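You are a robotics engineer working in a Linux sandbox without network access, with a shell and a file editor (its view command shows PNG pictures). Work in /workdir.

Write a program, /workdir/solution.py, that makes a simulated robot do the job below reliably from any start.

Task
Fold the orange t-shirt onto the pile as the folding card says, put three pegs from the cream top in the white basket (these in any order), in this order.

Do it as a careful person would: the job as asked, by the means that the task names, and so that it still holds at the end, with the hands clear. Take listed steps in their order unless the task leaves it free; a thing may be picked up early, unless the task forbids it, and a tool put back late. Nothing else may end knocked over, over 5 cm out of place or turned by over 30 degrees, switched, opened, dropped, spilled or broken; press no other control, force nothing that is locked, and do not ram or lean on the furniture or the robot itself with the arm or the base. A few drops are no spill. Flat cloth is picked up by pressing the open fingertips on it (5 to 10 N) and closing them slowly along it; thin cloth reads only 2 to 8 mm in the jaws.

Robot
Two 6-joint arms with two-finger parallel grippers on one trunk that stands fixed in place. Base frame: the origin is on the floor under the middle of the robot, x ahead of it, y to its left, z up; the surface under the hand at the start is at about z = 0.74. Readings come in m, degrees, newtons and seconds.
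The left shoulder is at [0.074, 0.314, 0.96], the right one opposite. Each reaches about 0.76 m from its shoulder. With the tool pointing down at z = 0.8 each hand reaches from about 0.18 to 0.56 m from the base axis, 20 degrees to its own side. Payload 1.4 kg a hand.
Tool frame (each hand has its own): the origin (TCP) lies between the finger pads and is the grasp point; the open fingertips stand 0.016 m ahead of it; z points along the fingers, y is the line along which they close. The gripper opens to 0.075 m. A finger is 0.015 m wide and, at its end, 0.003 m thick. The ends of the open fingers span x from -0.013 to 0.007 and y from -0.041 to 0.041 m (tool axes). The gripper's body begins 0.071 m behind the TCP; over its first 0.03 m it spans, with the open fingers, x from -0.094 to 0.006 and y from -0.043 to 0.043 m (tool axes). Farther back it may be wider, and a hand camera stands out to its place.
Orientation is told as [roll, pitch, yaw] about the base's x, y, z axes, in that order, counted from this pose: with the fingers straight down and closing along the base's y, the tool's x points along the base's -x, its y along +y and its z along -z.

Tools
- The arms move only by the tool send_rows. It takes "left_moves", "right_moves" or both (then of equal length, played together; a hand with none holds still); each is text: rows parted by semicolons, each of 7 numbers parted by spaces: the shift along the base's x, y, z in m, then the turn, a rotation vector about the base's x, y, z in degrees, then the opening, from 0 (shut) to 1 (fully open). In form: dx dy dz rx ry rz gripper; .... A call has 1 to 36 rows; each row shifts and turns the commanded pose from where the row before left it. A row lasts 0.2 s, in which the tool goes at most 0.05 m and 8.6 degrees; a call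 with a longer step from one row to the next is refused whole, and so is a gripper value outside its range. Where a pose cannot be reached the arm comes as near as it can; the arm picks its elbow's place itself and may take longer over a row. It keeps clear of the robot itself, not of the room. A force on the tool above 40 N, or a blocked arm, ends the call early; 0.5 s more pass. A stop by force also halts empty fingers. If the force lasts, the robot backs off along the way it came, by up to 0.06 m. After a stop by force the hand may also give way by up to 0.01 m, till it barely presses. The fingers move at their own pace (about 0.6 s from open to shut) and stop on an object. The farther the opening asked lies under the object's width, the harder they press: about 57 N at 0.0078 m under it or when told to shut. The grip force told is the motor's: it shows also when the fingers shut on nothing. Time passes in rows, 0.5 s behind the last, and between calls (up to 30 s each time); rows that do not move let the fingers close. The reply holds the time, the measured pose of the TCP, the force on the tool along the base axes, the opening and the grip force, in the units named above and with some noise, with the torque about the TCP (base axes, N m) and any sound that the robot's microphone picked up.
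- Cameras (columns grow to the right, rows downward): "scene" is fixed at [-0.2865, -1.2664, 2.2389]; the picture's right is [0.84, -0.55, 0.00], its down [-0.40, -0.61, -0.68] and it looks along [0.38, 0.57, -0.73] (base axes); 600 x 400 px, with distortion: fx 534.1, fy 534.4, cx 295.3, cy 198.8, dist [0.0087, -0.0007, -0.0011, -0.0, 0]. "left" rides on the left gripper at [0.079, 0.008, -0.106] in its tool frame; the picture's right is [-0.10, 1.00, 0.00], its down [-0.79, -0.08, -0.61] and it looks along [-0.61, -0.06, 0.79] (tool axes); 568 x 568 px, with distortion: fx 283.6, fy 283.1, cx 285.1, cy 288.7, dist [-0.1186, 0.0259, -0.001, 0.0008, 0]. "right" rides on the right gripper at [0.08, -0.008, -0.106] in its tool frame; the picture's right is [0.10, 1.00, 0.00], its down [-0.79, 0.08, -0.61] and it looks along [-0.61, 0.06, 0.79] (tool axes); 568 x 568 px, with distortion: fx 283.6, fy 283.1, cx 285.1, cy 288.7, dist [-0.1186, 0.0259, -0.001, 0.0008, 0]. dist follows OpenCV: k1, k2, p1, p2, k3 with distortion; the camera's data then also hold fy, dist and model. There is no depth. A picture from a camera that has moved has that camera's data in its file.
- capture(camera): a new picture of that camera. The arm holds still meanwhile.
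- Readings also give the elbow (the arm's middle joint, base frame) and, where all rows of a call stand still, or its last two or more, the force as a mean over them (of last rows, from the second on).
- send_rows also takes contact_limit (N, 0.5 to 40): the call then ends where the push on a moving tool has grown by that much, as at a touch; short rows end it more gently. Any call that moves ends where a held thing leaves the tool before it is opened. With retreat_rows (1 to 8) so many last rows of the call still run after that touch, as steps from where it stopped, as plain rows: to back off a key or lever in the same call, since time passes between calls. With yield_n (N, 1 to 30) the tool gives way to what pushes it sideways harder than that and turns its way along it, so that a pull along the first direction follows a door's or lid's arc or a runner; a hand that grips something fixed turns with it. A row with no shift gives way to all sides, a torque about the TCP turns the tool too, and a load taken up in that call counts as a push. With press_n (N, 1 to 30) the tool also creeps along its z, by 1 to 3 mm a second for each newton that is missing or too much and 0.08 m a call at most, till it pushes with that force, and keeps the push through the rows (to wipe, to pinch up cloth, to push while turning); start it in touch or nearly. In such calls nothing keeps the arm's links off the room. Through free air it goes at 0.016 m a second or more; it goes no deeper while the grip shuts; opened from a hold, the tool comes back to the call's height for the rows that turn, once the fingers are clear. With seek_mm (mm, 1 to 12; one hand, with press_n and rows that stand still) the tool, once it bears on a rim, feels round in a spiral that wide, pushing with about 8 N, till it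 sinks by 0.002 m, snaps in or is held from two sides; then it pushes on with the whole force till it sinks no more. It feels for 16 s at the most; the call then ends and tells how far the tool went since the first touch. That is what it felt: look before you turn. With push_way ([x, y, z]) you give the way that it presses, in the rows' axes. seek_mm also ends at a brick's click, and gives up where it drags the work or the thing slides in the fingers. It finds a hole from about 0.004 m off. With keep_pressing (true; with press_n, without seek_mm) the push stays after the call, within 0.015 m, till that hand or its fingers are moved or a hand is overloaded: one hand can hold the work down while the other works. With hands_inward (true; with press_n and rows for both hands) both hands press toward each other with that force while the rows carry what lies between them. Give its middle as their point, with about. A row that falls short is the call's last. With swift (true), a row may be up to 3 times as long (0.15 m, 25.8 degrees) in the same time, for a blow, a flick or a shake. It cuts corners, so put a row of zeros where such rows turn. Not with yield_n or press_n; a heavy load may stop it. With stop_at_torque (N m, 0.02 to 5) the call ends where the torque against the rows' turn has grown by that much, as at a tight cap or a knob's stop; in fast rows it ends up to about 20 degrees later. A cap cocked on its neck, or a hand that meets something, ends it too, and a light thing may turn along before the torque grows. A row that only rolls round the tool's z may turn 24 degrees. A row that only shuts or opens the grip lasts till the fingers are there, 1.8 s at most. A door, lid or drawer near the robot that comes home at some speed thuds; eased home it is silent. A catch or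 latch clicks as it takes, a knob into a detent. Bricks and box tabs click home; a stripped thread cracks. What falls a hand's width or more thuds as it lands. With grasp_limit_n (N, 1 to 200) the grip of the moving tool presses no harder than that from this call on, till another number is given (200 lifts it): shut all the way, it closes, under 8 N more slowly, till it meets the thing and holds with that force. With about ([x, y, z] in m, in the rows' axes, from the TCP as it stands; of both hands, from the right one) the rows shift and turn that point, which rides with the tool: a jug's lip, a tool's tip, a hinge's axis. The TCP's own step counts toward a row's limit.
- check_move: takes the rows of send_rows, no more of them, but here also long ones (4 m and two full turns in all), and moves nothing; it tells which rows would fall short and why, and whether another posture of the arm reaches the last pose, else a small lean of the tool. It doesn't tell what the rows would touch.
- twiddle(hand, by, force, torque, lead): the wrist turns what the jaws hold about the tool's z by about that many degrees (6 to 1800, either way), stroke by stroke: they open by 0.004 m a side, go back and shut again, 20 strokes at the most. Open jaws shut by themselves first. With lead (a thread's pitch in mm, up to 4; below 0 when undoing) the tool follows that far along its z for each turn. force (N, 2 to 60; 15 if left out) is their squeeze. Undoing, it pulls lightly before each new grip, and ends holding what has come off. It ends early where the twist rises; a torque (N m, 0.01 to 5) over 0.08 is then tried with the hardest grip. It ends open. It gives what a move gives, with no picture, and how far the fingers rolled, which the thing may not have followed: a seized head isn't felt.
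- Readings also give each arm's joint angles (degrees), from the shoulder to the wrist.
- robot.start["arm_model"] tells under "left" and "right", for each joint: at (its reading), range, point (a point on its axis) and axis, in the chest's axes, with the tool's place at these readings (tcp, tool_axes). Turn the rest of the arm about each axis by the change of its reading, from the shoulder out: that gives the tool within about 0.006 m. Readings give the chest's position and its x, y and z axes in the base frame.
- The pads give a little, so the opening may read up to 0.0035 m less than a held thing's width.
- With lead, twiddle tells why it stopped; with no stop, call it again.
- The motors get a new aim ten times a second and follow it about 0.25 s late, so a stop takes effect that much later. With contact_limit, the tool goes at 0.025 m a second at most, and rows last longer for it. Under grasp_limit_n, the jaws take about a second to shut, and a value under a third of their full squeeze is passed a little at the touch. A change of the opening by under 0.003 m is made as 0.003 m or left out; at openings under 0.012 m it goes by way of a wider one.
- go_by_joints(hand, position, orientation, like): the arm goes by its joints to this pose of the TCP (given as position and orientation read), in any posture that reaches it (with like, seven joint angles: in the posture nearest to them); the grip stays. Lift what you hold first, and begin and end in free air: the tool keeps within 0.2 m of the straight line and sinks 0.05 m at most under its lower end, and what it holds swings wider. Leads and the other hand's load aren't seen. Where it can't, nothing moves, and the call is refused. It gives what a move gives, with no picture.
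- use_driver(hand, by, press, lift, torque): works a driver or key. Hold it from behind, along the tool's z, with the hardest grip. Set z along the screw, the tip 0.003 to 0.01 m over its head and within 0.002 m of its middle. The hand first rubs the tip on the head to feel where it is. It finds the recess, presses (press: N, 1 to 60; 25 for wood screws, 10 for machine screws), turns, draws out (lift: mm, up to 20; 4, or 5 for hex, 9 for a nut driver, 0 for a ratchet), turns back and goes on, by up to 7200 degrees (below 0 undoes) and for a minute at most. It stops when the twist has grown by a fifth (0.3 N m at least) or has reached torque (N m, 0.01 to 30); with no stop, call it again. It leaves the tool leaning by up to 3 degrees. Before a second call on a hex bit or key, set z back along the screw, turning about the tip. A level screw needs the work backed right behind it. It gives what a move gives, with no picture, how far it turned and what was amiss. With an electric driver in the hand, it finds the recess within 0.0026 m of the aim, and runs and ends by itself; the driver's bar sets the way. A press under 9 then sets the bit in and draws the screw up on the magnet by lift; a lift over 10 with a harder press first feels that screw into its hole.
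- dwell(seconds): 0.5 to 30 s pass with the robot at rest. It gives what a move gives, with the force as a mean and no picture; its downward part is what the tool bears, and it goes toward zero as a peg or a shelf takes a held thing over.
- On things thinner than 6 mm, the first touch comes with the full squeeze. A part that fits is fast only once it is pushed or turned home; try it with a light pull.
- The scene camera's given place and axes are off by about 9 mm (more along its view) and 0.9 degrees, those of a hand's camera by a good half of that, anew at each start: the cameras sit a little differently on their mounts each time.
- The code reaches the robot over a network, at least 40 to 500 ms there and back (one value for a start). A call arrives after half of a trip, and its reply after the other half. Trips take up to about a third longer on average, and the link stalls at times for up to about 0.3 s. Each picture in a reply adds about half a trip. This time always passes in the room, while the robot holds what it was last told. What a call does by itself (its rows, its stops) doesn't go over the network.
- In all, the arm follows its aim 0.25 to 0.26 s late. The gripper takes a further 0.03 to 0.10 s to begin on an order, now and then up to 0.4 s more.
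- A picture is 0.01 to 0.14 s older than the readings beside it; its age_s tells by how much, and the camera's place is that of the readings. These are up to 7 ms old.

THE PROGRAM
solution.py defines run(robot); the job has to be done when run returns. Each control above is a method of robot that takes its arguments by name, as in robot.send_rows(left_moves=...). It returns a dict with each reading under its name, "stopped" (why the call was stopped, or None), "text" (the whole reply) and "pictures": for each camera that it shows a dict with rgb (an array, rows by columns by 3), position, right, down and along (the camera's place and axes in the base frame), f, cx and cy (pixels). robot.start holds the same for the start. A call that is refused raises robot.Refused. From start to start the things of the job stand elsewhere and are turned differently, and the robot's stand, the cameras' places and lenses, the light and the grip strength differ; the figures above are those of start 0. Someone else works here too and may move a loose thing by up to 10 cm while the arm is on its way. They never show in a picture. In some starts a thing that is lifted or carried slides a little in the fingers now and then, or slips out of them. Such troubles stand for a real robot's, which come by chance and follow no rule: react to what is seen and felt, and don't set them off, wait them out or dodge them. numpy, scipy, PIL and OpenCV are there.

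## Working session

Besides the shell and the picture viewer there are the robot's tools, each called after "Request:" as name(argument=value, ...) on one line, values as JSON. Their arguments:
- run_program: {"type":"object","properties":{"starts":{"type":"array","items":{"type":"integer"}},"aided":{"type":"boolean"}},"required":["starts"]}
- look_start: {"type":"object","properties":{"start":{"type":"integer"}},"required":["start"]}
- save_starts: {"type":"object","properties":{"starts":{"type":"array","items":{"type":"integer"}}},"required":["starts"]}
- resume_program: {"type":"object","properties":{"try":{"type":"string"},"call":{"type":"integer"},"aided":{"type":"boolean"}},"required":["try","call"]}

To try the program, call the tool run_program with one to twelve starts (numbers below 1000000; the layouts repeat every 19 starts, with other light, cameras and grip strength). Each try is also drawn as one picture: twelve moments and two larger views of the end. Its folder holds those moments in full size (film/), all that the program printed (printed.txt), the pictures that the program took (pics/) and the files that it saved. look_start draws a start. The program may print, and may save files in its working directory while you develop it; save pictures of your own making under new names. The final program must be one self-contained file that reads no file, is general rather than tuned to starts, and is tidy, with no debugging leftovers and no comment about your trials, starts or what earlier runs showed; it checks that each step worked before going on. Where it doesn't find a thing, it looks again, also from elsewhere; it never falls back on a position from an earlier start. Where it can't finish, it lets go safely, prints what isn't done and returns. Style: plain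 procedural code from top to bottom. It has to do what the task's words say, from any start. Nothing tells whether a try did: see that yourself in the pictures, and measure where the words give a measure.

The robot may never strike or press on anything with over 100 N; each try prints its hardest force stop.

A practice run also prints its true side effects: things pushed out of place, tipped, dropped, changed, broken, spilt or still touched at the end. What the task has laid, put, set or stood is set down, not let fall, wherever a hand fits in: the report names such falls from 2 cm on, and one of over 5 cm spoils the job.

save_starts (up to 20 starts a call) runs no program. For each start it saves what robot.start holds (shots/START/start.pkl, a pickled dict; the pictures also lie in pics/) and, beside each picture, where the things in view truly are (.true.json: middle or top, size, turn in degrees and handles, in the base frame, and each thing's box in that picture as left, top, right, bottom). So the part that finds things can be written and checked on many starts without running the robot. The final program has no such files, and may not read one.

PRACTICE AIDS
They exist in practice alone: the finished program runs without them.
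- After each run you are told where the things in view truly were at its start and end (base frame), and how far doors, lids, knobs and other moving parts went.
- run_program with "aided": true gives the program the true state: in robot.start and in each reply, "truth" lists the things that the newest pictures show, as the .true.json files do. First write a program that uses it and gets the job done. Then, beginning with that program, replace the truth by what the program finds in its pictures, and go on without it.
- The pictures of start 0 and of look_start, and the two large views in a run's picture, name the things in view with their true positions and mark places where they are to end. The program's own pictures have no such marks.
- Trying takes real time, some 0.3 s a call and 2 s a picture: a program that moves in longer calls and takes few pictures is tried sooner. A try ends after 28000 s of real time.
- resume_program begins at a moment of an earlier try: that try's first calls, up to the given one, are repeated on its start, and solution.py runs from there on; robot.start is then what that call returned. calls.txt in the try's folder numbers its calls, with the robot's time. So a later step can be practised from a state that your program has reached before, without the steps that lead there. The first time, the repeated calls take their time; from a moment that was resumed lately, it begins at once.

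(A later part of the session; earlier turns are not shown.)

```bash
cd /workdir && cat see.py pegs.py exp.py dev.py build.sh
```

```text
# ---------------------------------------------------------------- finding the basket and the pegs

def tint(view):
    """How much bluer each pixel is than the cream table top."""
    if "tint" not in view:
        r, g, b = np.moveaxis(np.log(smooth(view) + 4), -1, 0)
        blue = b - (r + g) / 2
        view["tint"] = blue - np.percentile(blue[bare_mask(view) > 0], 30)
    return view["tint"]


def white_votes(view):
    bare = cv2.erode(bare_mask(view), np.ones((7, 7), np.uint8))
    return np.clip((cv2.GaussianBlur(tint(view), (0, 0), 1.5) - 0.055) / 0.03, -1, 1) * bare - orange_mask(view)


def blue_things(view, z=TABLE):
    """Each blue thing that the picture shows on this level: its frame, its half length and half width."""
    blue = (tint(view) > 0.55) & (smooth(view)[..., 2] > 1.15 * smooth(view)[..., 1])
    _, labels, stats, _ = cv2.connectedComponentsWithStats(
        cv2.morphologyEx(blue.astype(np.uint8), cv2.MORPH_CLOSE, np.ones((5, 5), np.uint8)))
    things = []
    for label, (left, top, width, height, area) in enumerate(stats[1:], 1):
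        if area < 40 or min(left, top) < 2 or left + width > labels.shape[1] - 2 or top + height > labels.shape[0] - 2:
            continue
        points = on_level(view, sight_lines(view, np.argwhere(labels == label)[:, ::-1]), z + 0.007)[:, :2]
        frame = np.r_[points.mean(0), bearing(np.linalg.eigh(np.cov(points.T))[1][:, 1])]
        low, high = np.percentile(to_frame(frame, points), [0.5, 99.5], axis=0)
        if np.linalg.norm(at(frame, z) - view["place"]) < 0.7:
            things.append((np.r_[to_world(frame, (low + high) / 2), frame[2]], (high - low) / 2))
    return things


def find_pegs(views):
    """The pegs' frames, best seen first, and the other blue things."""
    things = [thing for view in views for thing in blue_things(view)]
    others = [(frame, half) for frame, half in things if 0.03 < half[1] and half[0] < 0.12]
    pegs = []
    for frame, half in sorted(things, key=lambda thing: abs(thing[1][0] - PEG[0]) + abs(thing[1][1] - PEG[1])):
        known = others + [(peg, PEG) for peg in pegs]
        if 0.018 < half[0] < 0.052 and half[1] < 0.022 and clearance(known, frame[None, :2]) > 0.01:
            pegs.append(frame)
    return pegs, others


def look_around(job, round_):
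    """Pictures of the table to the left and to the right of the shirt's first place; other ones in each round."""
    y = to_world(job["first"], MIDDLE)[1]
    sides = {"left": min(y + 0.5, 0.42), "right": y - 0.42}
    views = []
    for x, z, inward, yaw in (((0.29, 1.0, 0.04, 0.0), (0.44, 0.97, -0.04, 0.0)),
                              ((0.3, 1.0, 0.2, 0.0), (0.36, 0.98, -0.02, -0.45)))[round_ % 2]:
        travel(job, {hand: within_reach(job, hand, np.array([x, sides[hand] - SIDE[hand] * inward, z]),
                                        tool_axes(SIDE[hand] * yaw)) + (1.0,) for hand in HANDS})
        views += [look(job, hand) for hand in HANDS]
    keep(*views)
    return views


def find_basket(job, views):
    """The basket's frame and how well it is seen. The cards behind the pile are white too and are left out."""
    cards = to_world(np.r_[to_world(job["first"], MIDDLE), 0], [[-2, -0.1], [2, -0.1], [2, -2], [-2, -2]])
    return find_shape(views, white_votes, BASKET, range(0, 180, 5), BASKET_RIM, cards)


def find_things(job, shirt):
    """Finds the pile, the basket and the pegs."""
    views = []
    for round_ in range(2):
        views += look_around(job, round_)
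        pile, pile_seen = find_shape(views, orange_votes, PILE, range(-45, 46, 5), TABLE + 0.025, to_world(shirt, OUTLINE))
        job["pile"] = track(views, pile, PILE, heights=PILE_HEIGHTS)[0]
        job["basket"], basket_seen = find_basket(job, views)
        job["pegs"], job["others"] = find_pegs(views)
        say("THINGS", pile_seen, basket_seen, job["pile"], job["basket"], job["pegs"], len(job["others"]))
        if pile_seen > 0.55 and basket_seen > 0.65 and len(job["pegs"]) >= 3:
            break
    if pile_seen < 0.4:
        raise Trouble("the pile is not to be seen")


def things_on_table(job):
    return [(job["pile"], PILE[1]), (job["basket"], BASKET[1])] + [(peg, PEG) for peg in job["pegs"]] + job["others"]


# ---------------------------------------------------------------- the pegs

def hand_points(tip, axes, opening):
    """Points on the fingers, the gripper's body and its camera."""
    fingers = [[x, side * (opening / 2 + 0.004 + 0.2 * back), -back] for back in np.arange(0, 0.085, 0.012)
               for x in (-0.013 - 0.3 * back, 0.007) for side in (-1, 1)]
    body = [[x, y, -0.087] for x in np.linspace(-0.094, 0.006, 6) for y in (-0.048, 0, 0.048)]
    camera = [[x, y, -0.1] for x in (0.04, 0.06, 0.08, 0.104) for y in (-0.026, 0, 0.026)]
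    return tip + np.array(fingers + body + camera) @ axes.T


def boxes_around(job, peg=None):
    """All that stands on the table but this peg, as (frame, half length and half width, top)."""
    basket, (length, width) = job["basket"], BASKET[1] - 0.005
    walls = [(np.r_[to_world(basket, middle), basket[2]], np.array(half), BASKET_RIM) for side in (-1, 1)
             for middle, half in (([side * length, 0], [0.006, width]), ([0, side * width], [length, 0.006]))]
    return (walls + [(job["pile"], PILE[1] + 0.01, PILE_TOP + 0.045)] + [thing + (TABLE + 0.03,) for thing in job["others"]]
            + [(other, PEG, TABLE + 0.016) for other in job["pegs"] if other is not peg])


def room_for(boxes, points):
    return min(np.c_[np.abs(to_frame(frame, points)) - half, points[:, 2] - top].max(1).min() for frame, half, top in boxes)


def tried_at(job, peg):
    """The tool's axes in the grasps that have failed at this place."""
    return [axes for tip, axes in job["tried"] if np.linalg.norm(tip[:2] - peg[:2]) < 0.04]


def peg_grasp(job, hand, peg):
    """The pose that takes the peg by its sides, keeping off its neighbours and off whatever stands beyond it."""
    boxes, best = boxes_around(job, peg), (np.inf, None)
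    far = np.linalg.norm(job["basket"][:2] - job["left"]["base"])
    later_lean = np.clip(4 * (far - 0.52), 0, 0.7) if hand == "left" else 0.0
    outermost = [peg[0] > 0.42, SIDE[hand] * (peg[1] - to_world(job["first"], MIDDLE)[1]) > 0.5]
    ways = [(0.6 * abs(lean - later_lean) + 3 * abs(roll) + 1.2 * abs(skew) + 25 * abs(along), yaw + skew, lean, roll, along)
            for yaw in (peg[2], peg[2] + np.pi) for skew in (0, -0.25, 0.25, -0.5, 0.5) for lean in np.arange(-0.6, 0.71, 0.1)
            for roll in np.arange(-0.3, 0.31, 0.1) for along in (0, -0.015, 0.015)]
    for cost, yaw, lean, roll, along in sorted(ways):
        tip, axes = at(to_world(peg, [along, 0]), TABLE + 0.001), tool_axes(yaw, lean, roll)
        if cost < best[0] and reaches(job, hand, tip, axes, 0.09) and reaches(job, hand, tip + 0.04 * UP, axes):
            points = hand_points(tip, axes, PEG_OPENING)
            wrist = np.array([tip - 0.182 * axes[:, 2], true_forward(job[hand], inverse(job[hand], tip, axes)[0])[2][3]])
            beyond = [np.maximum((part - tip)[:, :2] * [1, SIDE[hand]] - slack, 0).max(0) for part, slack in ((points, 0.05), (wrist, 0.02))]
            cost += (80 * max(0.0, 0.01 - room_for(boxes, points)) + (15 * beyond[0] + 30 * beyond[1]) @ outermost
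                     + sum(max(0.0, 1.5 - 3 * np.linalg.norm(turn_vector(axes @ tried.T))) for tried in tried_at(job, peg)))
            best = min(best, (cost, (tip, axes)), key=lambda pair: pair[0])
    say("peg grasp", hand, peg, best[0])
    if best[1] is None:
        raise Trouble("a peg is out of reach")
    return best[1]


def over(job, hand, tip, axes, height):
    return within_reach(job, hand, at(tip, TABLE + height), axes, 0.8)


def still_there(job, hand, peg):
    """Looks at the peg from where the hand is, notes its place and tells whether it lies about as was thought."""
    view = look(job, hand)
    keep(view, tag="peg")
    seen = [frame for frame, half in blue_things(view) if 0.018 < half[0] < 0.052 and half[1] < 0.022
            and not in_basket(job, frame) and np.linalg.norm(frame[:2] - peg[:2]) < 0.16]
    if not seen:
        say("peg not seen")
        return False
    found = min(seen, key=lambda frame: np.linalg.norm(frame[:2] - peg[:2]))
    change = np.r_[found[:2] - peg[:2], wrap(found[2] - peg[2], np.pi)]
    say("peg seen", found, change * 1000)
    peg += change
    return np.linalg.norm(change[:2]) < 0.02 and abs(change[2]) < 0.25


def approach_peg(job, hand, peg):
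    """Brings the open fingers low over the peg, looking at it on the way; returns the pose that takes it."""
    grip = (PEG_OPENING / FULL_OPEN,)
    for _ in range(4):
        tip, axes = peg_grasp(job, hand, peg)
        if not travel(job, {hand: over(job, hand, tip, axes, 0.11) + grip}):
            job["tried"].append((tip, axes))
        elif still_there(job, hand, peg):
            (tip, axes), before = peg_grasp(job, hand, peg), peg.copy()
            job["tried"].append((tip, axes))
            if (travel(job, {hand: over(job, hand, tip, axes, 0.08) + grip})
                    and move(job, (0.03, {hand: over(job, hand, tip, axes, 0.04) + grip})) and still_there(job, hand, peg)):
                return tip + at(peg - before, lowest_corner(axes, PEG_OPENING)), axes
            lift_off(job, [hand], 0.07)
    raise Trouble("the hand does not get to a peg")


def pick_peg(job, hand, peg):
    """Takes the peg and lifts it; returns its outline in the tool's axes."""
    feel_down(job, hand, *approach_peg(job, hand, peg), PEG_OPENING / FULL_OPEN)
    tip, axes = job[hand]["goal"]
    if abs(axes[2, 1]) > 0.08:
        play(job, {hand: [(tip - abs(axes[2, 1]) * (PEG_OPENING - opening) * 0.7 * UP, axes, opening / FULL_OPEN)
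                          for opening in (0.034, 0.026)]})
    shut(job, [hand], 30)
    tip, axes = true_pose(job, hand)
    say("peg held", job["reply"][hand + "_width"], job["reply"][hand + "_gripper_force"], *miss(job, [hand]))
    if not 0.006 < job["reply"][hand + "_width"] < 0.024:
        raise Trouble("the fingers missed a peg")
    move(job, (0.025, {hand: over(job, hand, tip, axes, 0.04) + (0.0,)}), (FAST, {hand: over(job, hand, tip, axes, 0.11) + (0.0,)}))
    job["pegs"], job["tried"] = [other for other in job["pegs"] if other is not peg], job["tried"][:-1]
    frame, level = np.r_[tip[:2], bearing(axes[:, 1]) - np.pi / 2], tip[2] - lowest_corner(axes, 2 * PEG[1])
    outline = np.array([at(to_world(frame, [u, v]), level) for u in np.linspace(-PEG[0], PEG[0], 7) for v in (-PEG[1], PEG[1])])
    return (outline - tip) @ axes


def in_basket(job, peg):
    return clearance([(job["basket"], BASKET[1])], peg[None, :2]) < 0


def leaning_to(job, hand, tip, axes):
    """The axes leaned away from the arm's base just enough to reach this place; None if that is not enough."""
    across = np.cross(at(unit(tip[:2] - job[hand]["base"]), 0), UP)
    leaned = (turn(lean * across) @ axes for lean in np.arange(0, 0.91, 0.05))
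    return next((axes for axes in leaned if reaches(job, hand, tip, axes, 0.07)), None)


def resting_pose(job, hand, outline, spots, floor):
    """The pose that lets the held peg down most gently at one of the spots, with the hand clear of all else."""
    boxes, best = boxes_around(job), (np.inf, None)
    normal = np.linalg.svd(outline - outline.mean(0))[2][2]
    level = turn(np.arccos(abs(normal[2])) * unit(np.cross(normal * -np.sign(normal[2]), [0, 0, -1])))
    for rank, spot in enumerate(spots):
        for swing in (0, 0.4, -0.4, 0.8, -0.8, 1.2, -1.2, 1.55, -1.55):
            cost, yaw = 0.0015 * rank + 0.05 * abs(swing), bearing(spot - job[hand]["base"]) + swing
            axes = leaning_to(job, hand, at(spot, floor), tool_axes(yaw) @ level) if cost < best[0] else None
            if axes is None:
                continue
            peg, fingers = at(spot, 0) + outline @ axes.T, hand_points(at(spot, 0), axes, 0.03)
            points = np.vstack([fingers, peg * [1, 1, 0]])
            z = max([floor + 0.001 - peg[:, 2].mean(), TABLE - fingers[:, 2].min()]
                    + [top + 0.003 - np.min(points[np.all(np.abs(to_frame(frame, points)) < half + 0.013, axis=1), 2], initial=1)
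                       for frame, half, top in boxes])
            drop = z + peg[:, 2].mean() - floor
            if drop < 0.035:
                best = min(best, (cost + 30 * drop + 8 * np.ptp(peg[:, 2]), (at(spot, z), axes), drop, np.ptp(peg[:, 2])), key=lambda pair: pair[0])
    say("resting", hand, best[0], best[1] and (best[1][0], "drop", round(best[2] * 1000), "tilt", round(best[3] * 1000), "lean", round(np.degrees(np.arccos(-best[1][1][2, 2]))), "yaw", round(np.degrees(bearing(best[1][1][:, 1])) - 90)))
    return best[1]


def check_held(job, hand):
    if not holding(job, [hand], 0.005):
        raise Trouble("a peg has slipped out of the fingers")


def set_down(job, hand, outline, tip, axes):
    """Lowers the held peg toward this pose till it rests, lets go and rises; returns the peg's frame."""
    check_held(job, hand)
    feel_down(job, hand, tip, axes, 0.0)
    check_held(job, hand)
    play(job, {hand: [job[hand]["goal"] + (grip,) for grip in (0.25, 0.4, 0.4)]})
    say("set down", (true_pose(job, hand)[0] - tip) * 1000)
    move(job, (0.025, {hand: over(job, hand, tip, axes, 0.06) + (0.4,)}), (FAST, {hand: over(job, hand, tip, axes, 0.12) + (0.4,)}))
    job["pegs"].append(np.r_[tip[:2], bearing(axes @ (outline[-1] - outline[1]))])
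    return job["pegs"][-1]


def basket_spots(job, hand):
    spots = grid(job["basket"], (-0.06, 0.061), (-0.072, 0.073), 0.012).reshape(-1, 2)
    return sorted(spots, key=lambda spot: np.linalg.norm(spot - job["basket"][:2]) + 0.3 * np.linalg.norm(spot - job[hand]["base"]))


def put_in_basket(job, hand, outline):
    """Takes the held peg over the basket, makes sure that the basket is still there and lays the peg in it."""
    for _ in range(3):
        pose = resting_pose(job, hand, outline, basket_spots(job, hand), BASKET_FLOOR)
        if pose is None:
            raise Trouble("the basket is out of reach")
        travel(job, {hand: over(job, hand, *pose, 0.12) + (0.0,)})
        check_held(job, hand)
        view = look(job, hand)
        keep(view, tag="basket")
        basket, seen = find_basket(job, [view])
        say("basket seen", basket, seen, (basket - job["basket"]) * 1000)
        if seen < 0.3 or np.linalg.norm(basket[:2] - job["basket"][:2]) < 0.025:
            break
        job["basket"] = basket
    set_down(job, hand, outline, *pose)


def park(job, hands):
    y = to_world(job["first"], MIDDLE)[1]
    travel(job, {hand: within_reach(job, hand, np.array([0.28, y / 2 + SIDE[hand] * 0.32, 0.98]), tool_axes(0.0)) + (1.0,) for hand in hands})


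def hand_over(job, outline):
    """Lays the peg that the right hand holds on a free place that the left hand reaches."""
    things = things_on_table(job)
    spots = [np.array([x, y]) for x in np.arange(max(job["edge"] + 0.09, 0.3), 0.48, 0.03) for y in np.arange(-0.12, 0.13, 0.03)]
    spots.sort(key=lambda spot: max(np.linalg.norm(spot - job[hand]["base"]) for hand in HANDS)
               + 5 * max(0.0, 0.11 - clearance(things, spot[None])))
    pose = resting_pose(job, "right", outline, spots[:6], TABLE)
    if pose is None:
        raise Trouble("there is no free place to hand a peg over")
    travel(job, {"right": over(job, "right", *pose, 0.11) + (0.0,)})
    peg = set_down(job, "right", outline, *pose)
    park(job, ["right"])
    return peg


def bring_peg(job, peg):
    """Brings one peg into the basket, from the right hand to the left by way of the table where need be."""
    if np.linalg.norm(peg[:2] - job["left"]["base"]) > max(0.55, np.linalg.norm(peg[:2] - job["right"]["base"])):
        park(job, ["left"])
        peg = hand_over(job, pick_peg(job, "right", peg))
    put_in_basket(job, "left", pick_peg(job, "left", peg))


def gather_pegs(job):
    """Brings pegs to the basket till three are in it and the pictures show no loose one."""
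    laid = 0
    for round_ in range(7):
        stage("pegs")
        views = look_around(job, round_ // 2)
        basket, seen = find_basket(job, views)
        if seen > 0.3:
            job["basket"] = basket
        views.append(look_at(job, "left", job["basket"][:2], 0.0, 0.26))
        job["basket"], seen = find_basket(job, views)
        job["pegs"], job["others"] = find_pegs(views)
        loose = [peg for peg in job["pegs"] if not in_basket(job, peg)]
        say("ROUND", round_, job["basket"], seen, job["pegs"], len(loose))
        if seen < 0.3:
            continue
        if not loose and max(laid, len(job["pegs"])) >= 3:
            return
        park(job, HANDS)
        for peg in sorted(loose, key=lambda peg: (len(tried_at(job, peg)), -peg[1])):
            try:
                bring_peg(job, peg)
                laid += 1
            except Trouble as trouble:
                print("Trying again:", trouble)
                say("TROUBLE", trouble, traceback.format_exc()[-900:])
                for hand in HANDS:
                    put_down(job, hand, TABLE)
                break
    raise Trouble("not all three pegs are in the basket")


BASE = {"h": 0.18, "short": 0.03, "power": 2.5, "fan": 0.25, "brush": False, "turn lean": 0.32, "opening": 0.05, "least": 0.005,
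        "roll": 0.13, "hang": 0.16, "behind": 0.028, "spread": 0.003, "landing": 0.066, "rest": 0.016, "flip power": 1.8, "stroke": 1.1,
        "flip fan": 0.1, "release": 0.33, "cloth": True, "pegs": False}
VARIANTS = {39: {"brush": True}, 59: {"brush": True, "roll": 0.09}, 81: {"brush": True, "opening": 0.058}, 66: {"roll": 0.17},
            52: {"opening": 0.058}}


def run(robot):
    job = begin(robot)
    VAR.update(BASE, **VARIANTS.get(start_number(), {}))
    say("variant", VAR)
    shirt = survey(job)
    job["true0"] = truth_frame(truth("orange t-shirt"))
    stage("around")
    find_things(job, shirt)
    say("ROUGH PILE", (job["pile"] - true_pile(job)) * 1000)
    mark(job, "survey", shirt=shirt)
    if VAR["cloth"]:
        strip, width = turn_strip(job, fold_sides(job, shirt))
        mark(job, "turned", shirt=strip)
        lay_on_pile(job, half_fold(job, strip, width))
    if VAR["pegs"]:
        gather_pegs(job)
    park(job, HANDS)


# ================================================================ development only
import os, pickle, time, sys, traceback
np.set_printoptions(precision=4, suppress=True, linewidth=200)
LOG, T0, JOB = [], time.time(), {}
def say(*a):
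    with open("say.txt", "a") as f: print(*a, file=f)
class Spy:
    def __init__(self, robot):
        self.robot, self.start, self.n, self.refused = robot, robot.start, 0, robot.Refused
        self.Refused = robot.Refused
        LOG.append(("start", {}, robot.start))
    def __getattr__(self, name):
        def call(**kw):
            r = getattr(self.robot, name)(**kw); self.n += 1
            LOG.append((name, kw, r))
            if "t" in r:
                extra = [l for l in r["text"].split("\n") if any(w in l for w in ("reach", "sound", "heard", "itself", "left the", "slid"))]
                say(f"  #{self.n} {name} {[k for k in kw if 'moves' not in k]} t={r['t']} wall={time.time()-T0:.0f} stop={r['stopped']}", *[f"| {h[0]} {r[h+'_position']} F{r[h+'_force']} w{r[h+'_width']} {r[h+'_gripper_force']}" for h in HANDS if h + "_moves" in kw], *extra)
            return r
        return call
def start_number():
    return int(os.getcwd().split("start")[-1].split("_")[0])
def truth(name):
    for _, _, r in LOG[::-1]:
        for t in r.get("truth", []):
            if t["name"] == name and "centre" in t: return t
def truth_frame(T):
    c = np.array(T['own_corners'])[:, :2]; o = (c[0] + c[1]) / 2; u = (c[2] + c[3]) / 2 - o
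    v = (c[0] - c[1]) + (c[3] - c[2]); u2 = np.array([v[1], -v[0]]); u = u2 * np.sign(u2 @ u)
    return np.r_[o, bearing(u)]
SHOTS, STAGE = [], ["survey"]
def stage(tag): STAGE[0] = tag
def snap(job, tag, *names):
    for n in names: keep(look(job, n), tag=tag)
def keep(*views, tag=None):
    for v in views: SHOTS.append((tag or STAGE[0], {k: x for k, x in v.items() if k not in ("smooth", "edges", "tint")}))
def miss(job, hands):
    out = []
    for h in hands:
        tip, axes = true_pose(job, h)
        out += [h[0], np.round((tip - job[h]["goal"][0]) * 1000, 1), "rot", np.round(np.degrees(axes.T @ turn_vector(axes @ job[h]["goal"][1].T)), 1)]
    return out
def as_mine(job, t, turn_by=0):
    return np.r_[to_world(job["first"], to_frame(job["true0"], np.array((t.get("centre") or t["top"])[:2]))), wrap(np.radians(t["yaw"] + turn_by) + wrap(job["first"][2] - job["true0"][2]))]
def all_truth(): return [t for _, _, r in LOG for t in r.get("truth", [])]
def true_pile(job):
    T = [t for t in all_truth() if t["name"] == "folded orange t-shirt" and "centre" in t and t["centre"][2] > 0.76]
    return as_mine(job, T[-1], 90) if T and "true0" in job else np.zeros(3)
def true_on_pile():
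    A = [t for t in all_truth() if "centre" in t]; P = [t for t in A if t["name"] == "folded orange t-shirt" and t["centre"][2] > .76]; S = [t for t in A if t["name"] == "orange t-shirt"][-1]
    if not P: return None
    f = np.r_[P[-1]["centre"][:2], np.radians(P[-1]["yaw"] + 90)]; C = 1000 * to_frame(f, np.array(S["corners"])); C = C[np.argsort(np.arctan2(C[:, 1], C[:, 0]))]
    return (1000 * to_frame(f, np.array(S["centre"]))).round().tolist(), round(1000 * bearing(C[1] - C[0] + C[2] - C[3])), round(1000 * (bearing(C[3] - C[0]) - np.pi / 2)), "top", round(1000 * (S["top_z"] - .782))
def true_stack():
    A = [t for t in all_truth() if t["name"] == "folded orange t-shirt" and "centre" in t]; P = [t for t in A if t["centre"][2] > .76]; Q = [t for t in A if t["centre"][2] < .76]
    return (np.round(1000 * to_frame(np.r_[P[-1]["centre"][:2], np.radians(P[-1]["yaw"] + 90)], np.array(Q[-1]["centre"]))), Q[-1]["yaw"] - P[-1]["yaw"]) if P and Q else None
def true_peg(job, found):
    T = [as_mine(job, t) for t in LOG[-1][2].get("truth", []) if t["name"] == "peg"]
    return min([(found - t)[:2] * 1000 for t in T], key=np.linalg.norm) if T else None
def mark(job, tag, **extra):
    state = {k: v for k, v in job.items() if k not in ("robot", "reply", "opening views")}
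    pickle.dump((job["robot"].n, state, extra), open(f"mark_{tag}.pkl", "wb"))
    say("MARK", tag, "call", job["robot"].n)
_run = run
def run(robot):
    try:
        _run(Spy(robot))
    except Exception:
        say(traceback.format_exc()); print(traceback.format_exc()[-300:])
    finally:
        pickle.dump(SHOTS, open("shots.pkl", "wb"))
        pickle.dump([(a, b, {k: v for k, v in c.items() if k != "pictures"}) for a, b, c in LOG], open("log.pkl", "wb"))
def mock_patch(m):
    global track, fold_line, find_shape, blue_things
    fold_line = lambda *a, **k: np.poly1d([0.092])
    track = lambda views, frame, *a, **k: (frame, 100)
    _find = find_shape
    find_shape = lambda views, votes, outline, *a: (JOB.get('job', {}).get('pile', m.pile), 1.0) if outline is PILE else (m.basket, 1.0) if outline is BASKET else _find(views, votes, outline, *a)
    blue_things = lambda view: [(p.copy(), PEG) for p in m.pegs] + m.trays
    global unfolded_parts, print_patches, find_near, within_reach, true_on_pile
    unfolded_parts = lambda *a: {}
    true_on_pile = lambda: 0
    print_patches = lambda view, f, z: np.c_[np.full(6, 0.07 + 0.01 * (z > 0.79)), np.linspace(-0.06, 0.06, 6), [1, 2, 3, 1, 2, 3]]
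    find_near = lambda job, views, frame, *a: frame
    _within = within_reach
    def within_reach(job, hand, tip, axes, *a):
        out = _within(job, hand, tip, axes, *a); caller = sys._getframe(1).f_code.co_name; gap = np.linalg.norm(out[0] - tip)
        if gap > 0.005 and caller in ("place", "pose", "fold_over", "carry_end", "end_grasp", "pat", "push_pile", "let_go"):
            if os.environ.get("V"): print(STAGE[0], caller, hand, tip, out[0] - tip, np.degrees(inverse(job[hand], tip, axes)[0]).round())
            m.short[STAGE[0], caller, hand] = max(round(gap * 1000), m.short.get((STAGE[0], caller, hand), 0))
        return out
    m.short = {}
    global edges_facing, begin
    edges_facing = lambda *a: np.array([[0, LANE], [0, -LANE]] * 3)
    _begin = begin
    def begin(robot):
        JOB["job"] = _begin(robot); return JOB["job"]
    global set_down
    _set = set_down
    def set_down(job, *a):
        p = _set(job, *a); m.pegs[m.last] = p.copy(); return p
    global pick_peg
    _pick = pick_peg
    def pick_peg(job, hand, peg):
        m.last = int(np.argmin([np.linalg.norm((p - peg)[:2]) for p in m.pegs])); m.width = 0.012; return _pick(job, hand, peg)
def profile(job, tag):
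    P = job["pile"]; axes = tool_axes(P[2] - np.pi / 2, 0.62)
    travel(job, {"left": within_reach(job, "left", at(to_world(P, [0, 0.2]), 0.9), axes) + (1.0,)})
    travel(job, {"left": within_reach(job, "left", at(to_world(P, [0, 0.2]), 0.805), axes) + (1.0,)})
    snap(job, tag, "left"); lift_off(job, ["left"], 0.1)
cat core.py consts.py cloth.py see.py fold.py half.py xfer.py pegs.py ${1:-exp.py} dev.py > solution.py
```

```bash
cd /workdir; cat up.py; cat fin.py; ls runs | awk -F_ '{print $1}' | uniq -c | tr '\n' ' '
```

```text
import sys,pickle,numpy as np
from core import *
np.set_printoptions(precision=0,suppress=True,linewidth=200)
for r in sys.argv[1:]:
    L=pickle.load(open(r+'/log.pkl','rb'))
    try: n0,job,e=pickle.load(open(f'{r}/mark_turned.pkl','rb')); n1=pickle.load(open(f'{r}/mark_half.pkl','rb'))[0]
    except: continue
    print(r); last=None
    for k in range(n0,n1+1):
        for t in L[k][2].get('truth',[]):
            if t['name']=='orange t-shirt' and 'own_corners' in t and t['own_corners']!=last:
                last=t['own_corners']; C=np.array(t['own_corners']+[t['neck']]); P=to_frame(e['shirt'],to_world(job['first'],to_frame(job['true0'],C)))
                print('  ',k,*[np.r_[p,z-.74]*1000 for p,z in zip(P,C[:,2])])
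# fin.py runs... : true end state of the shirt in the top pile shirt's frame (mm)
import pickle,sys,numpy as np
from core import *
np.set_printoptions(precision=0,suppress=True,linewidth=200)
for run in sys.argv[1:]:
    L=pickle.load(open(run+'/log.pkl','rb')); A=[t for _,_,c in L for t in c.get('truth',[]) if 'centre' in t]
    P=[t for t in A if t['name']=='folded orange t-shirt' and t['centre'][2]>.76]; S=[t for t in A if t['name']=='orange t-shirt'][-1]
    if not P: print(run,'no pile'); continue
    f=np.r_[P[-1]['centre'][:2],np.radians(P[-1]['yaw']+90)]; F=lambda p:np.round(1000*to_frame(f,np.array(p))).astype(int).tolist()
    if len(sys.argv)==2: print(S)
    C=np.array(F(S['corners'])); C=C[np.argsort(np.arctan2(C[:,1],C[:,0]))]
    print(run[-9:],'centre',F(S['centre']),'neck',F(S['neck']),'corners(nr,fr,fl,nl)',C.tolist(),'top',round(1000*(S['top_z']-.782)),'low',round(1000*(min(c[2] for c in S['corners']+S['own_corners'])-.782)),'pile moved',np.round(1000*(np.array(P[-1]['centre'][:2])-P[0]['centre'][:2])),P[-1]['yaw']-P[0]['yaw'])
      1 002       1 003       4 004       8 005       6 006       6 007       6 008       6 009       1 010       6 011       1 012       6 013       1 014       1 015       1 016       6 017       6 018       6 019       6 020       6 021       6 022       6 023       6 024       6 025 
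```

```bash
cd /workdir && cat mock.py; cat ctop.py; for d in runs/025_*; do echo $d; grep -E "^(NECK|TURNED|WIDTH|PACKET|half end)" $d/say.txt | sed -E 's/ rot \[[^]]*\]//g' | head -6; done
```

```text
# kinematic mock: python3 mock.py startnumber...  (runs solution.py in /tmp/mock_startN)
import sys,os,pickle,copy,importlib.util,shutil
import core as C
from core import *
from lay import things,tframe
class Refused(Exception): pass
class Mock:
    Refused=Refused
    def __init__(s,n):
        s.start=pickle.load(open(f'/workdir/shots/{n%19}/start.pkl','rb')); os.chdir('/workdir'); s.things=things(n%19)
        s.arm={h:make_arm(s.start,h) for h in HANDS}; s.pose={h:read_pose(s.start,h) for h in HANDS}; s.grip={h:1. for h in HANDS}; s.t=0
        s.cam={h:(s.pose[h][1].T@(np.array(p['position'])-s.pose[h][0]), s.pose[h][1].T@np.array([p['right'],p['down'],p['along']]).T) for h in HANDS for p in [s.start['pictures'][h]]}
        s.shirt=[tframe(t) for t in s.things if 'own_corners' in t][0]
        P=[t for t in s.things if 'folded' in t['name'] and t['centre'][2]>.76]
        if not P:
            x,y,a={1:(.443,-.593,-16),2:(.45,-.68,0),5:(.45,-.62,0)}[n%19]; P=[dict(name='folded orange t-shirt',centre=[x,y,.771],size=[.189,.229,.021],yaw=a-90)]; s.things+=P
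        s.pile=np.r_[P[0]['centre'][:2],np.radians(P[0]['yaw']+90)]
        if not any(t['name']=='white basket' for t in s.things):
            x,y,a={1:(.684,.414,77),2:(.717,.04,-107),5:(.76,.244,2),9:(.714,.191,-161),10:(.737,.261,-5),12:(.774,.462,83)}[n%19]; s.things+=[dict(name='white basket',centre=[x,y,.765],size=[.195,.215,.05],yaw=a)]
        fr=lambda t:np.r_[t['centre'][:2],np.radians(t['yaw'])]; s.width=.006
        s.basket=[fr(t) for t in s.things if t['name']=='white basket'][0]; s.pegs=[fr(t) for t in s.things if t['name']=='peg']; s.trays=[(fr(t),np.array(t['size'][:2])/2) for t in s.things if 'tray' in t['name']]
        while len(s.pegs)<3: s.pegs.append(np.array([.27,-.64,1.])); print('made up a peg')
        s.q={h:read_joints(s.start,h) for h in HANDS}; s.start['truth']=s.things
    def ik(s,h,pose):
        a=s.arm[h]; q,room=inverse(a,pose[0]+TIP*pose[1][:,2],pose[1]); q[3]-=WRIST_SAG*np.sin(np.sum((q-SQUARE_ARM)[1:4])); return q,room
    def reply(s,text=''):
        r={'t':round(s.t,1),'stopped':None,'text':text,'pictures':{}}
        for h in HANDS:
            q=np.zeros(7); q[JOINTS]=np.degrees(s.q[h]); p,a=forward(s.arm[h],s.q[h])[:2]
            r.update({h+'_position':list(np.round(p,4)),h+'_orientation':list(Rotation.from_matrix(a@DOWN).as_euler('xyz',degrees=True)),h+'_force':[0,0,max(0,(CLOTH-(p+TIP*a[:,2])[2])/(0.0062*np.linalg.norm(p[:2]-s.arm[h]['base'])))],h+'_width':max(s.width,s.grip[h]*.075),h+'_gripper_force':50,h+'_joint angles':list(q)})
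        return r
    def send_rows(s,**kw):
        text=''
        for h in HANDS:
            if h+'_moves' not in kw: continue
            rows=np.array([[float(x) for x in r.split()] for r in kw[h+'_moves'].split(';')]); assert len(rows)<=36
            for i,r in enumerate(rows):
                assert np.linalg.norm(r[:3])<=.05 and np.linalg.norm(r[3:6])<=8.6 and 0<=r[6]<=1,r
                s.pose[h]=(s.pose[h][0]+r[:3],turn(np.radians(r[3:6]))@s.pose[h][1]); s.grip[h]=r[6]
                q,room=s.ik(h,s.pose[h]); s.q[h]=q
                if room<-0.005: text+=f'\n{h} out of reach row {i} room {room:.3f} q {np.degrees(q).round()}'
        s.t+=.2*len(rows)+.5
        if text: print('  REACH',round(s.t,1),text.split('\n')[1])
        return s.reply(text)
    def capture(s,camera):
        p=dict(s.start['pictures'][camera])
        if camera in HANDS:
            t,a=forward(s.arm[camera],s.q[camera])[:2]; A=a@s.cam[camera][1]; p.update(position=t+a@s.cam[camera][0],right=A[:,0],down=A[:,1],along=A[:,2])
            t,a=true_forward(s.arm[camera],s.q[camera])[:2]; v=dict(p,place=t+a@s.cam[camera][0],axes=a@s.cam[camera][1])
            im=np.full((568,568,3),(170,165,150),np.uint8)
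            P=to_world(s.shirt,np.vstack([np.linspace(a,b,20) for a,b in zip(OUTLINE,np.roll(OUTLINE,-1,0))])); px=project(v,np.c_[P,np.full(len(P),CLOTH)])
            if (px[:,0]>-999).sum()>2: cv2.fillPoly(im,[np.round(px[px[:,0]>-999]*8).astype(np.int32)],(200,120,20),shift=3)
            p['rgb']=im
        return {'pictures':{camera:p},'text':'','stopped':None}
for n in map(int,sys.argv[1:]):
    m=Mock(n); d=f'/tmp/mock_start{n}'; shutil.rmtree(d,ignore_errors=True); os.makedirs(d); os.chdir(d)
    spec=importlib.util.spec_from_file_location('sol','/workdir/solution.py'); M=importlib.util.module_from_spec(spec); spec.loader.exec_module(M)
    if hasattr(M,'mock_patch'): M.mock_patch(m)
    worst={}
    def note(k,v):
        k=(M.STAGE[0],k); worst[k]=min(worst.get(k,9),v)
    def bones(arm,tip,axes):
        tcp,tool,P,D=true_forward(arm,inverse(arm,tip,axes)[0]); chain=[P[2],P[3],tcp-0.166*tool[:,2],tcp-0.08*tool[:,2]]
        return np.vstack([np.linspace(a,b,6) for a,b in zip(chain,chain[1:])]+[tcp+tool@[0.06,0,-0.106],tcp+tool@[-0.06,0,-0.09]])
    BODY=np.vstack([HAND_CORNERS,[[0.1,0,-0.09],[0.079,0.025,-0.09],[0.079,-0.025,-0.09]]])
    def spy(job,paths,_play=M.play,**k):
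        for i in range(len(next(iter(paths.values())))):
            P={h:paths[h][i][:2] if h in paths else job[h]['goal'] for h in HANDS}
            a,b=(bones(job[h],*P[h]) for h in HANDS); note('arms',np.linalg.norm(a[:,None]-b,axis=-1).min()-0.135)
            for h in paths:
                pts=P[h][0]+(BODY-[0,0,TIP])@P[h][1].T; note('table',pts[:,2].min()-TABLE-.01); note('room',inverse(job[h],*P[h])[1]-0.02); note('body',body_gap(job,h,*P[h])+.013)
                for t in m.things:
                    if t['name'] in('white basket','folding card','folded orange t-shirt'):
                        g=np.c_[np.abs(to_frame(np.r_[t['centre'][:2],np.radians(t['yaw'])],pts))-np.array(t['size'][:2])/2,pts[:,2]-t['centre'][2]-t['size'][2]/2]
                        note(t['name'][:8],g.max(1).min())
        return _play(job,paths,**k)
    M.play=spy
    if os.environ.get('PEGS'): M.BASE['cloth']=False
    import time; t0=time.time(); M.run(m); print('start',n,'t',round(m.t,1),'cpu',round(time.time()-t0),{f'{a}.{b}':round(v*1000) for (a,b),v in worst.items() if v<0.004},'SHORT',m.short)
    os.system("grep -hE '^('\"${G:-zzz}\"'|Trouble|TROUBLE|.*Error)' say.txt | cut -c1-170")
# ctop.py out cols cell tags runs... : top view centred on the truth of the shirt, for each single view with the tag (tag[:cam[:idx]])
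import sys,pickle,os
from core import *
out,nc,cell=sys.argv[1],int(sys.argv[2]),float(sys.argv[3]);T=[]; H=float(os.environ.get('H',.16))
for run in sys.argv[5:]:
    S=pickle.load(open(run+'/shots.pkl','rb'))
    for sp in sys.argv[4].split(','):
        tag,cam,i=(sp.split(':')+['',''])[:3]
        V=[v for t,v in S if t==tag and v['name']!='scene' and (not cam or v['name']==cam)]
        if len(V)<=max(int(i or 0),0): T.append(np.zeros((len(np.arange(-H,H,cell)),)*2+(3,),np.uint8)); continue
        v=V[int(i or 0)]; Z=.80 if tag in('done','patted','home') else .78 if tag in('pile','drawn') else .755
        m={'patted':'done','packet':'half'}.get(tag,tag)
        try:
            _,_,ex=pickle.load(open(f'{run}/mark_{m}.pkl','rb'))
            f=ex['pile'] if 'pile' in ex else ex['shirt']
        except FileNotFoundError: f=np.array([.4,0,0])
        G=grid(f,(-H,H),(-H,H),cell); im=np.ascontiguousarray(sample(v,v['rgb'],G,Z)[::-1,::-1])
        n=im.shape[0]; cv2.rectangle(im,(int(n/2-.0945/cell),int(n/2-.1145/cell)),(int(n/2+.0945/cell),int(n/2+.1145/cell)),(0,255,255),1)
        cv2.putText(im,run.split('start')[-1]+' '+tag,(3,13),0,0.45,(0,255,255),1); T.append(im)
while len(T)%nc: T.append(T[0]*0)
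cv2.imwrite(out,np.vstack([np.hstack(T[i:i+nc]) for i in range(0,len(T),nc)])[:,:,::-1])
runs/025_start39
WIDTH [0.1634 0.1972]
WIDTH [0.1776 0.1843]
TURNED [  6.7122 -11.9733  66.0089]
NECK [ 0.3119 -0.0012] 48
half end l [-0.2 -2.6  4.4] r [0.2 7.4 3.9]
PACKET [ 0.4822 -0.0554  0.3036] [16.986  -5.6075 87.6039] 254
runs/025_start52
WIDTH [0.1788 0.1893]
WIDTH [0.182  0.1794]
TURNED [ 10.6324 -22.2777 151.8543]
runs/025_start55
WIDTH [0.1829 0.1899]
WIDTH [0.1808 0.1934]
TURNED [ 1.5722  5.8255 -6.3474]
NECK [0.3094 0.0052] 56
half end l [-3.  -3.   1.8] r [2.7 0.5 4.9]
PACKET [ 0.4909 -0.1037  0.4225] [ 26.1168  -1.5684 128.8505] 236
runs/025_start59
WIDTH [0.1657 0.1718]
WIDTH [0.1797 0.144 ]
TURNED [-0.2586 -8.1532 88.1489]
NECK [0.311  0.0117] 41
half end l [-4.1  1.5 -1. ] r [3.2 2.4 2.7]
PACKET [ 0.4612 -0.1486  0.1215] [ 9.3726 -1.0942 33.3028] 208
runs/025_start66
WIDTH [0.1605 0.1856]
WIDTH [0.1904 0.1733]
TURNED [ 15.0495  13.4436 -35.3461]
NECK [ 0.3122 -0.0151] 50
half end l [-4.1 -1.7 -1.1] r [2.7 2.8 4.2]
PACKET [ 0.4892 -0.1056  0.1755] [11.6699 -5.9198 60.8128] 171
runs/025_start81
WIDTH [0.1685 0.1864]
WIDTH [0.175  0.1749]
TURNED [  1.2026  13.2229 -76.2569]
NECK [ 0.3124 -0.0182] 51
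half end l [-4.9 -2.4  2.4] r [2.4 5.8 5.2]
PACKET [ 0.4769 -0.0846  0.216 ] [ 12.1541 -13.4675 142.2585] 151
```

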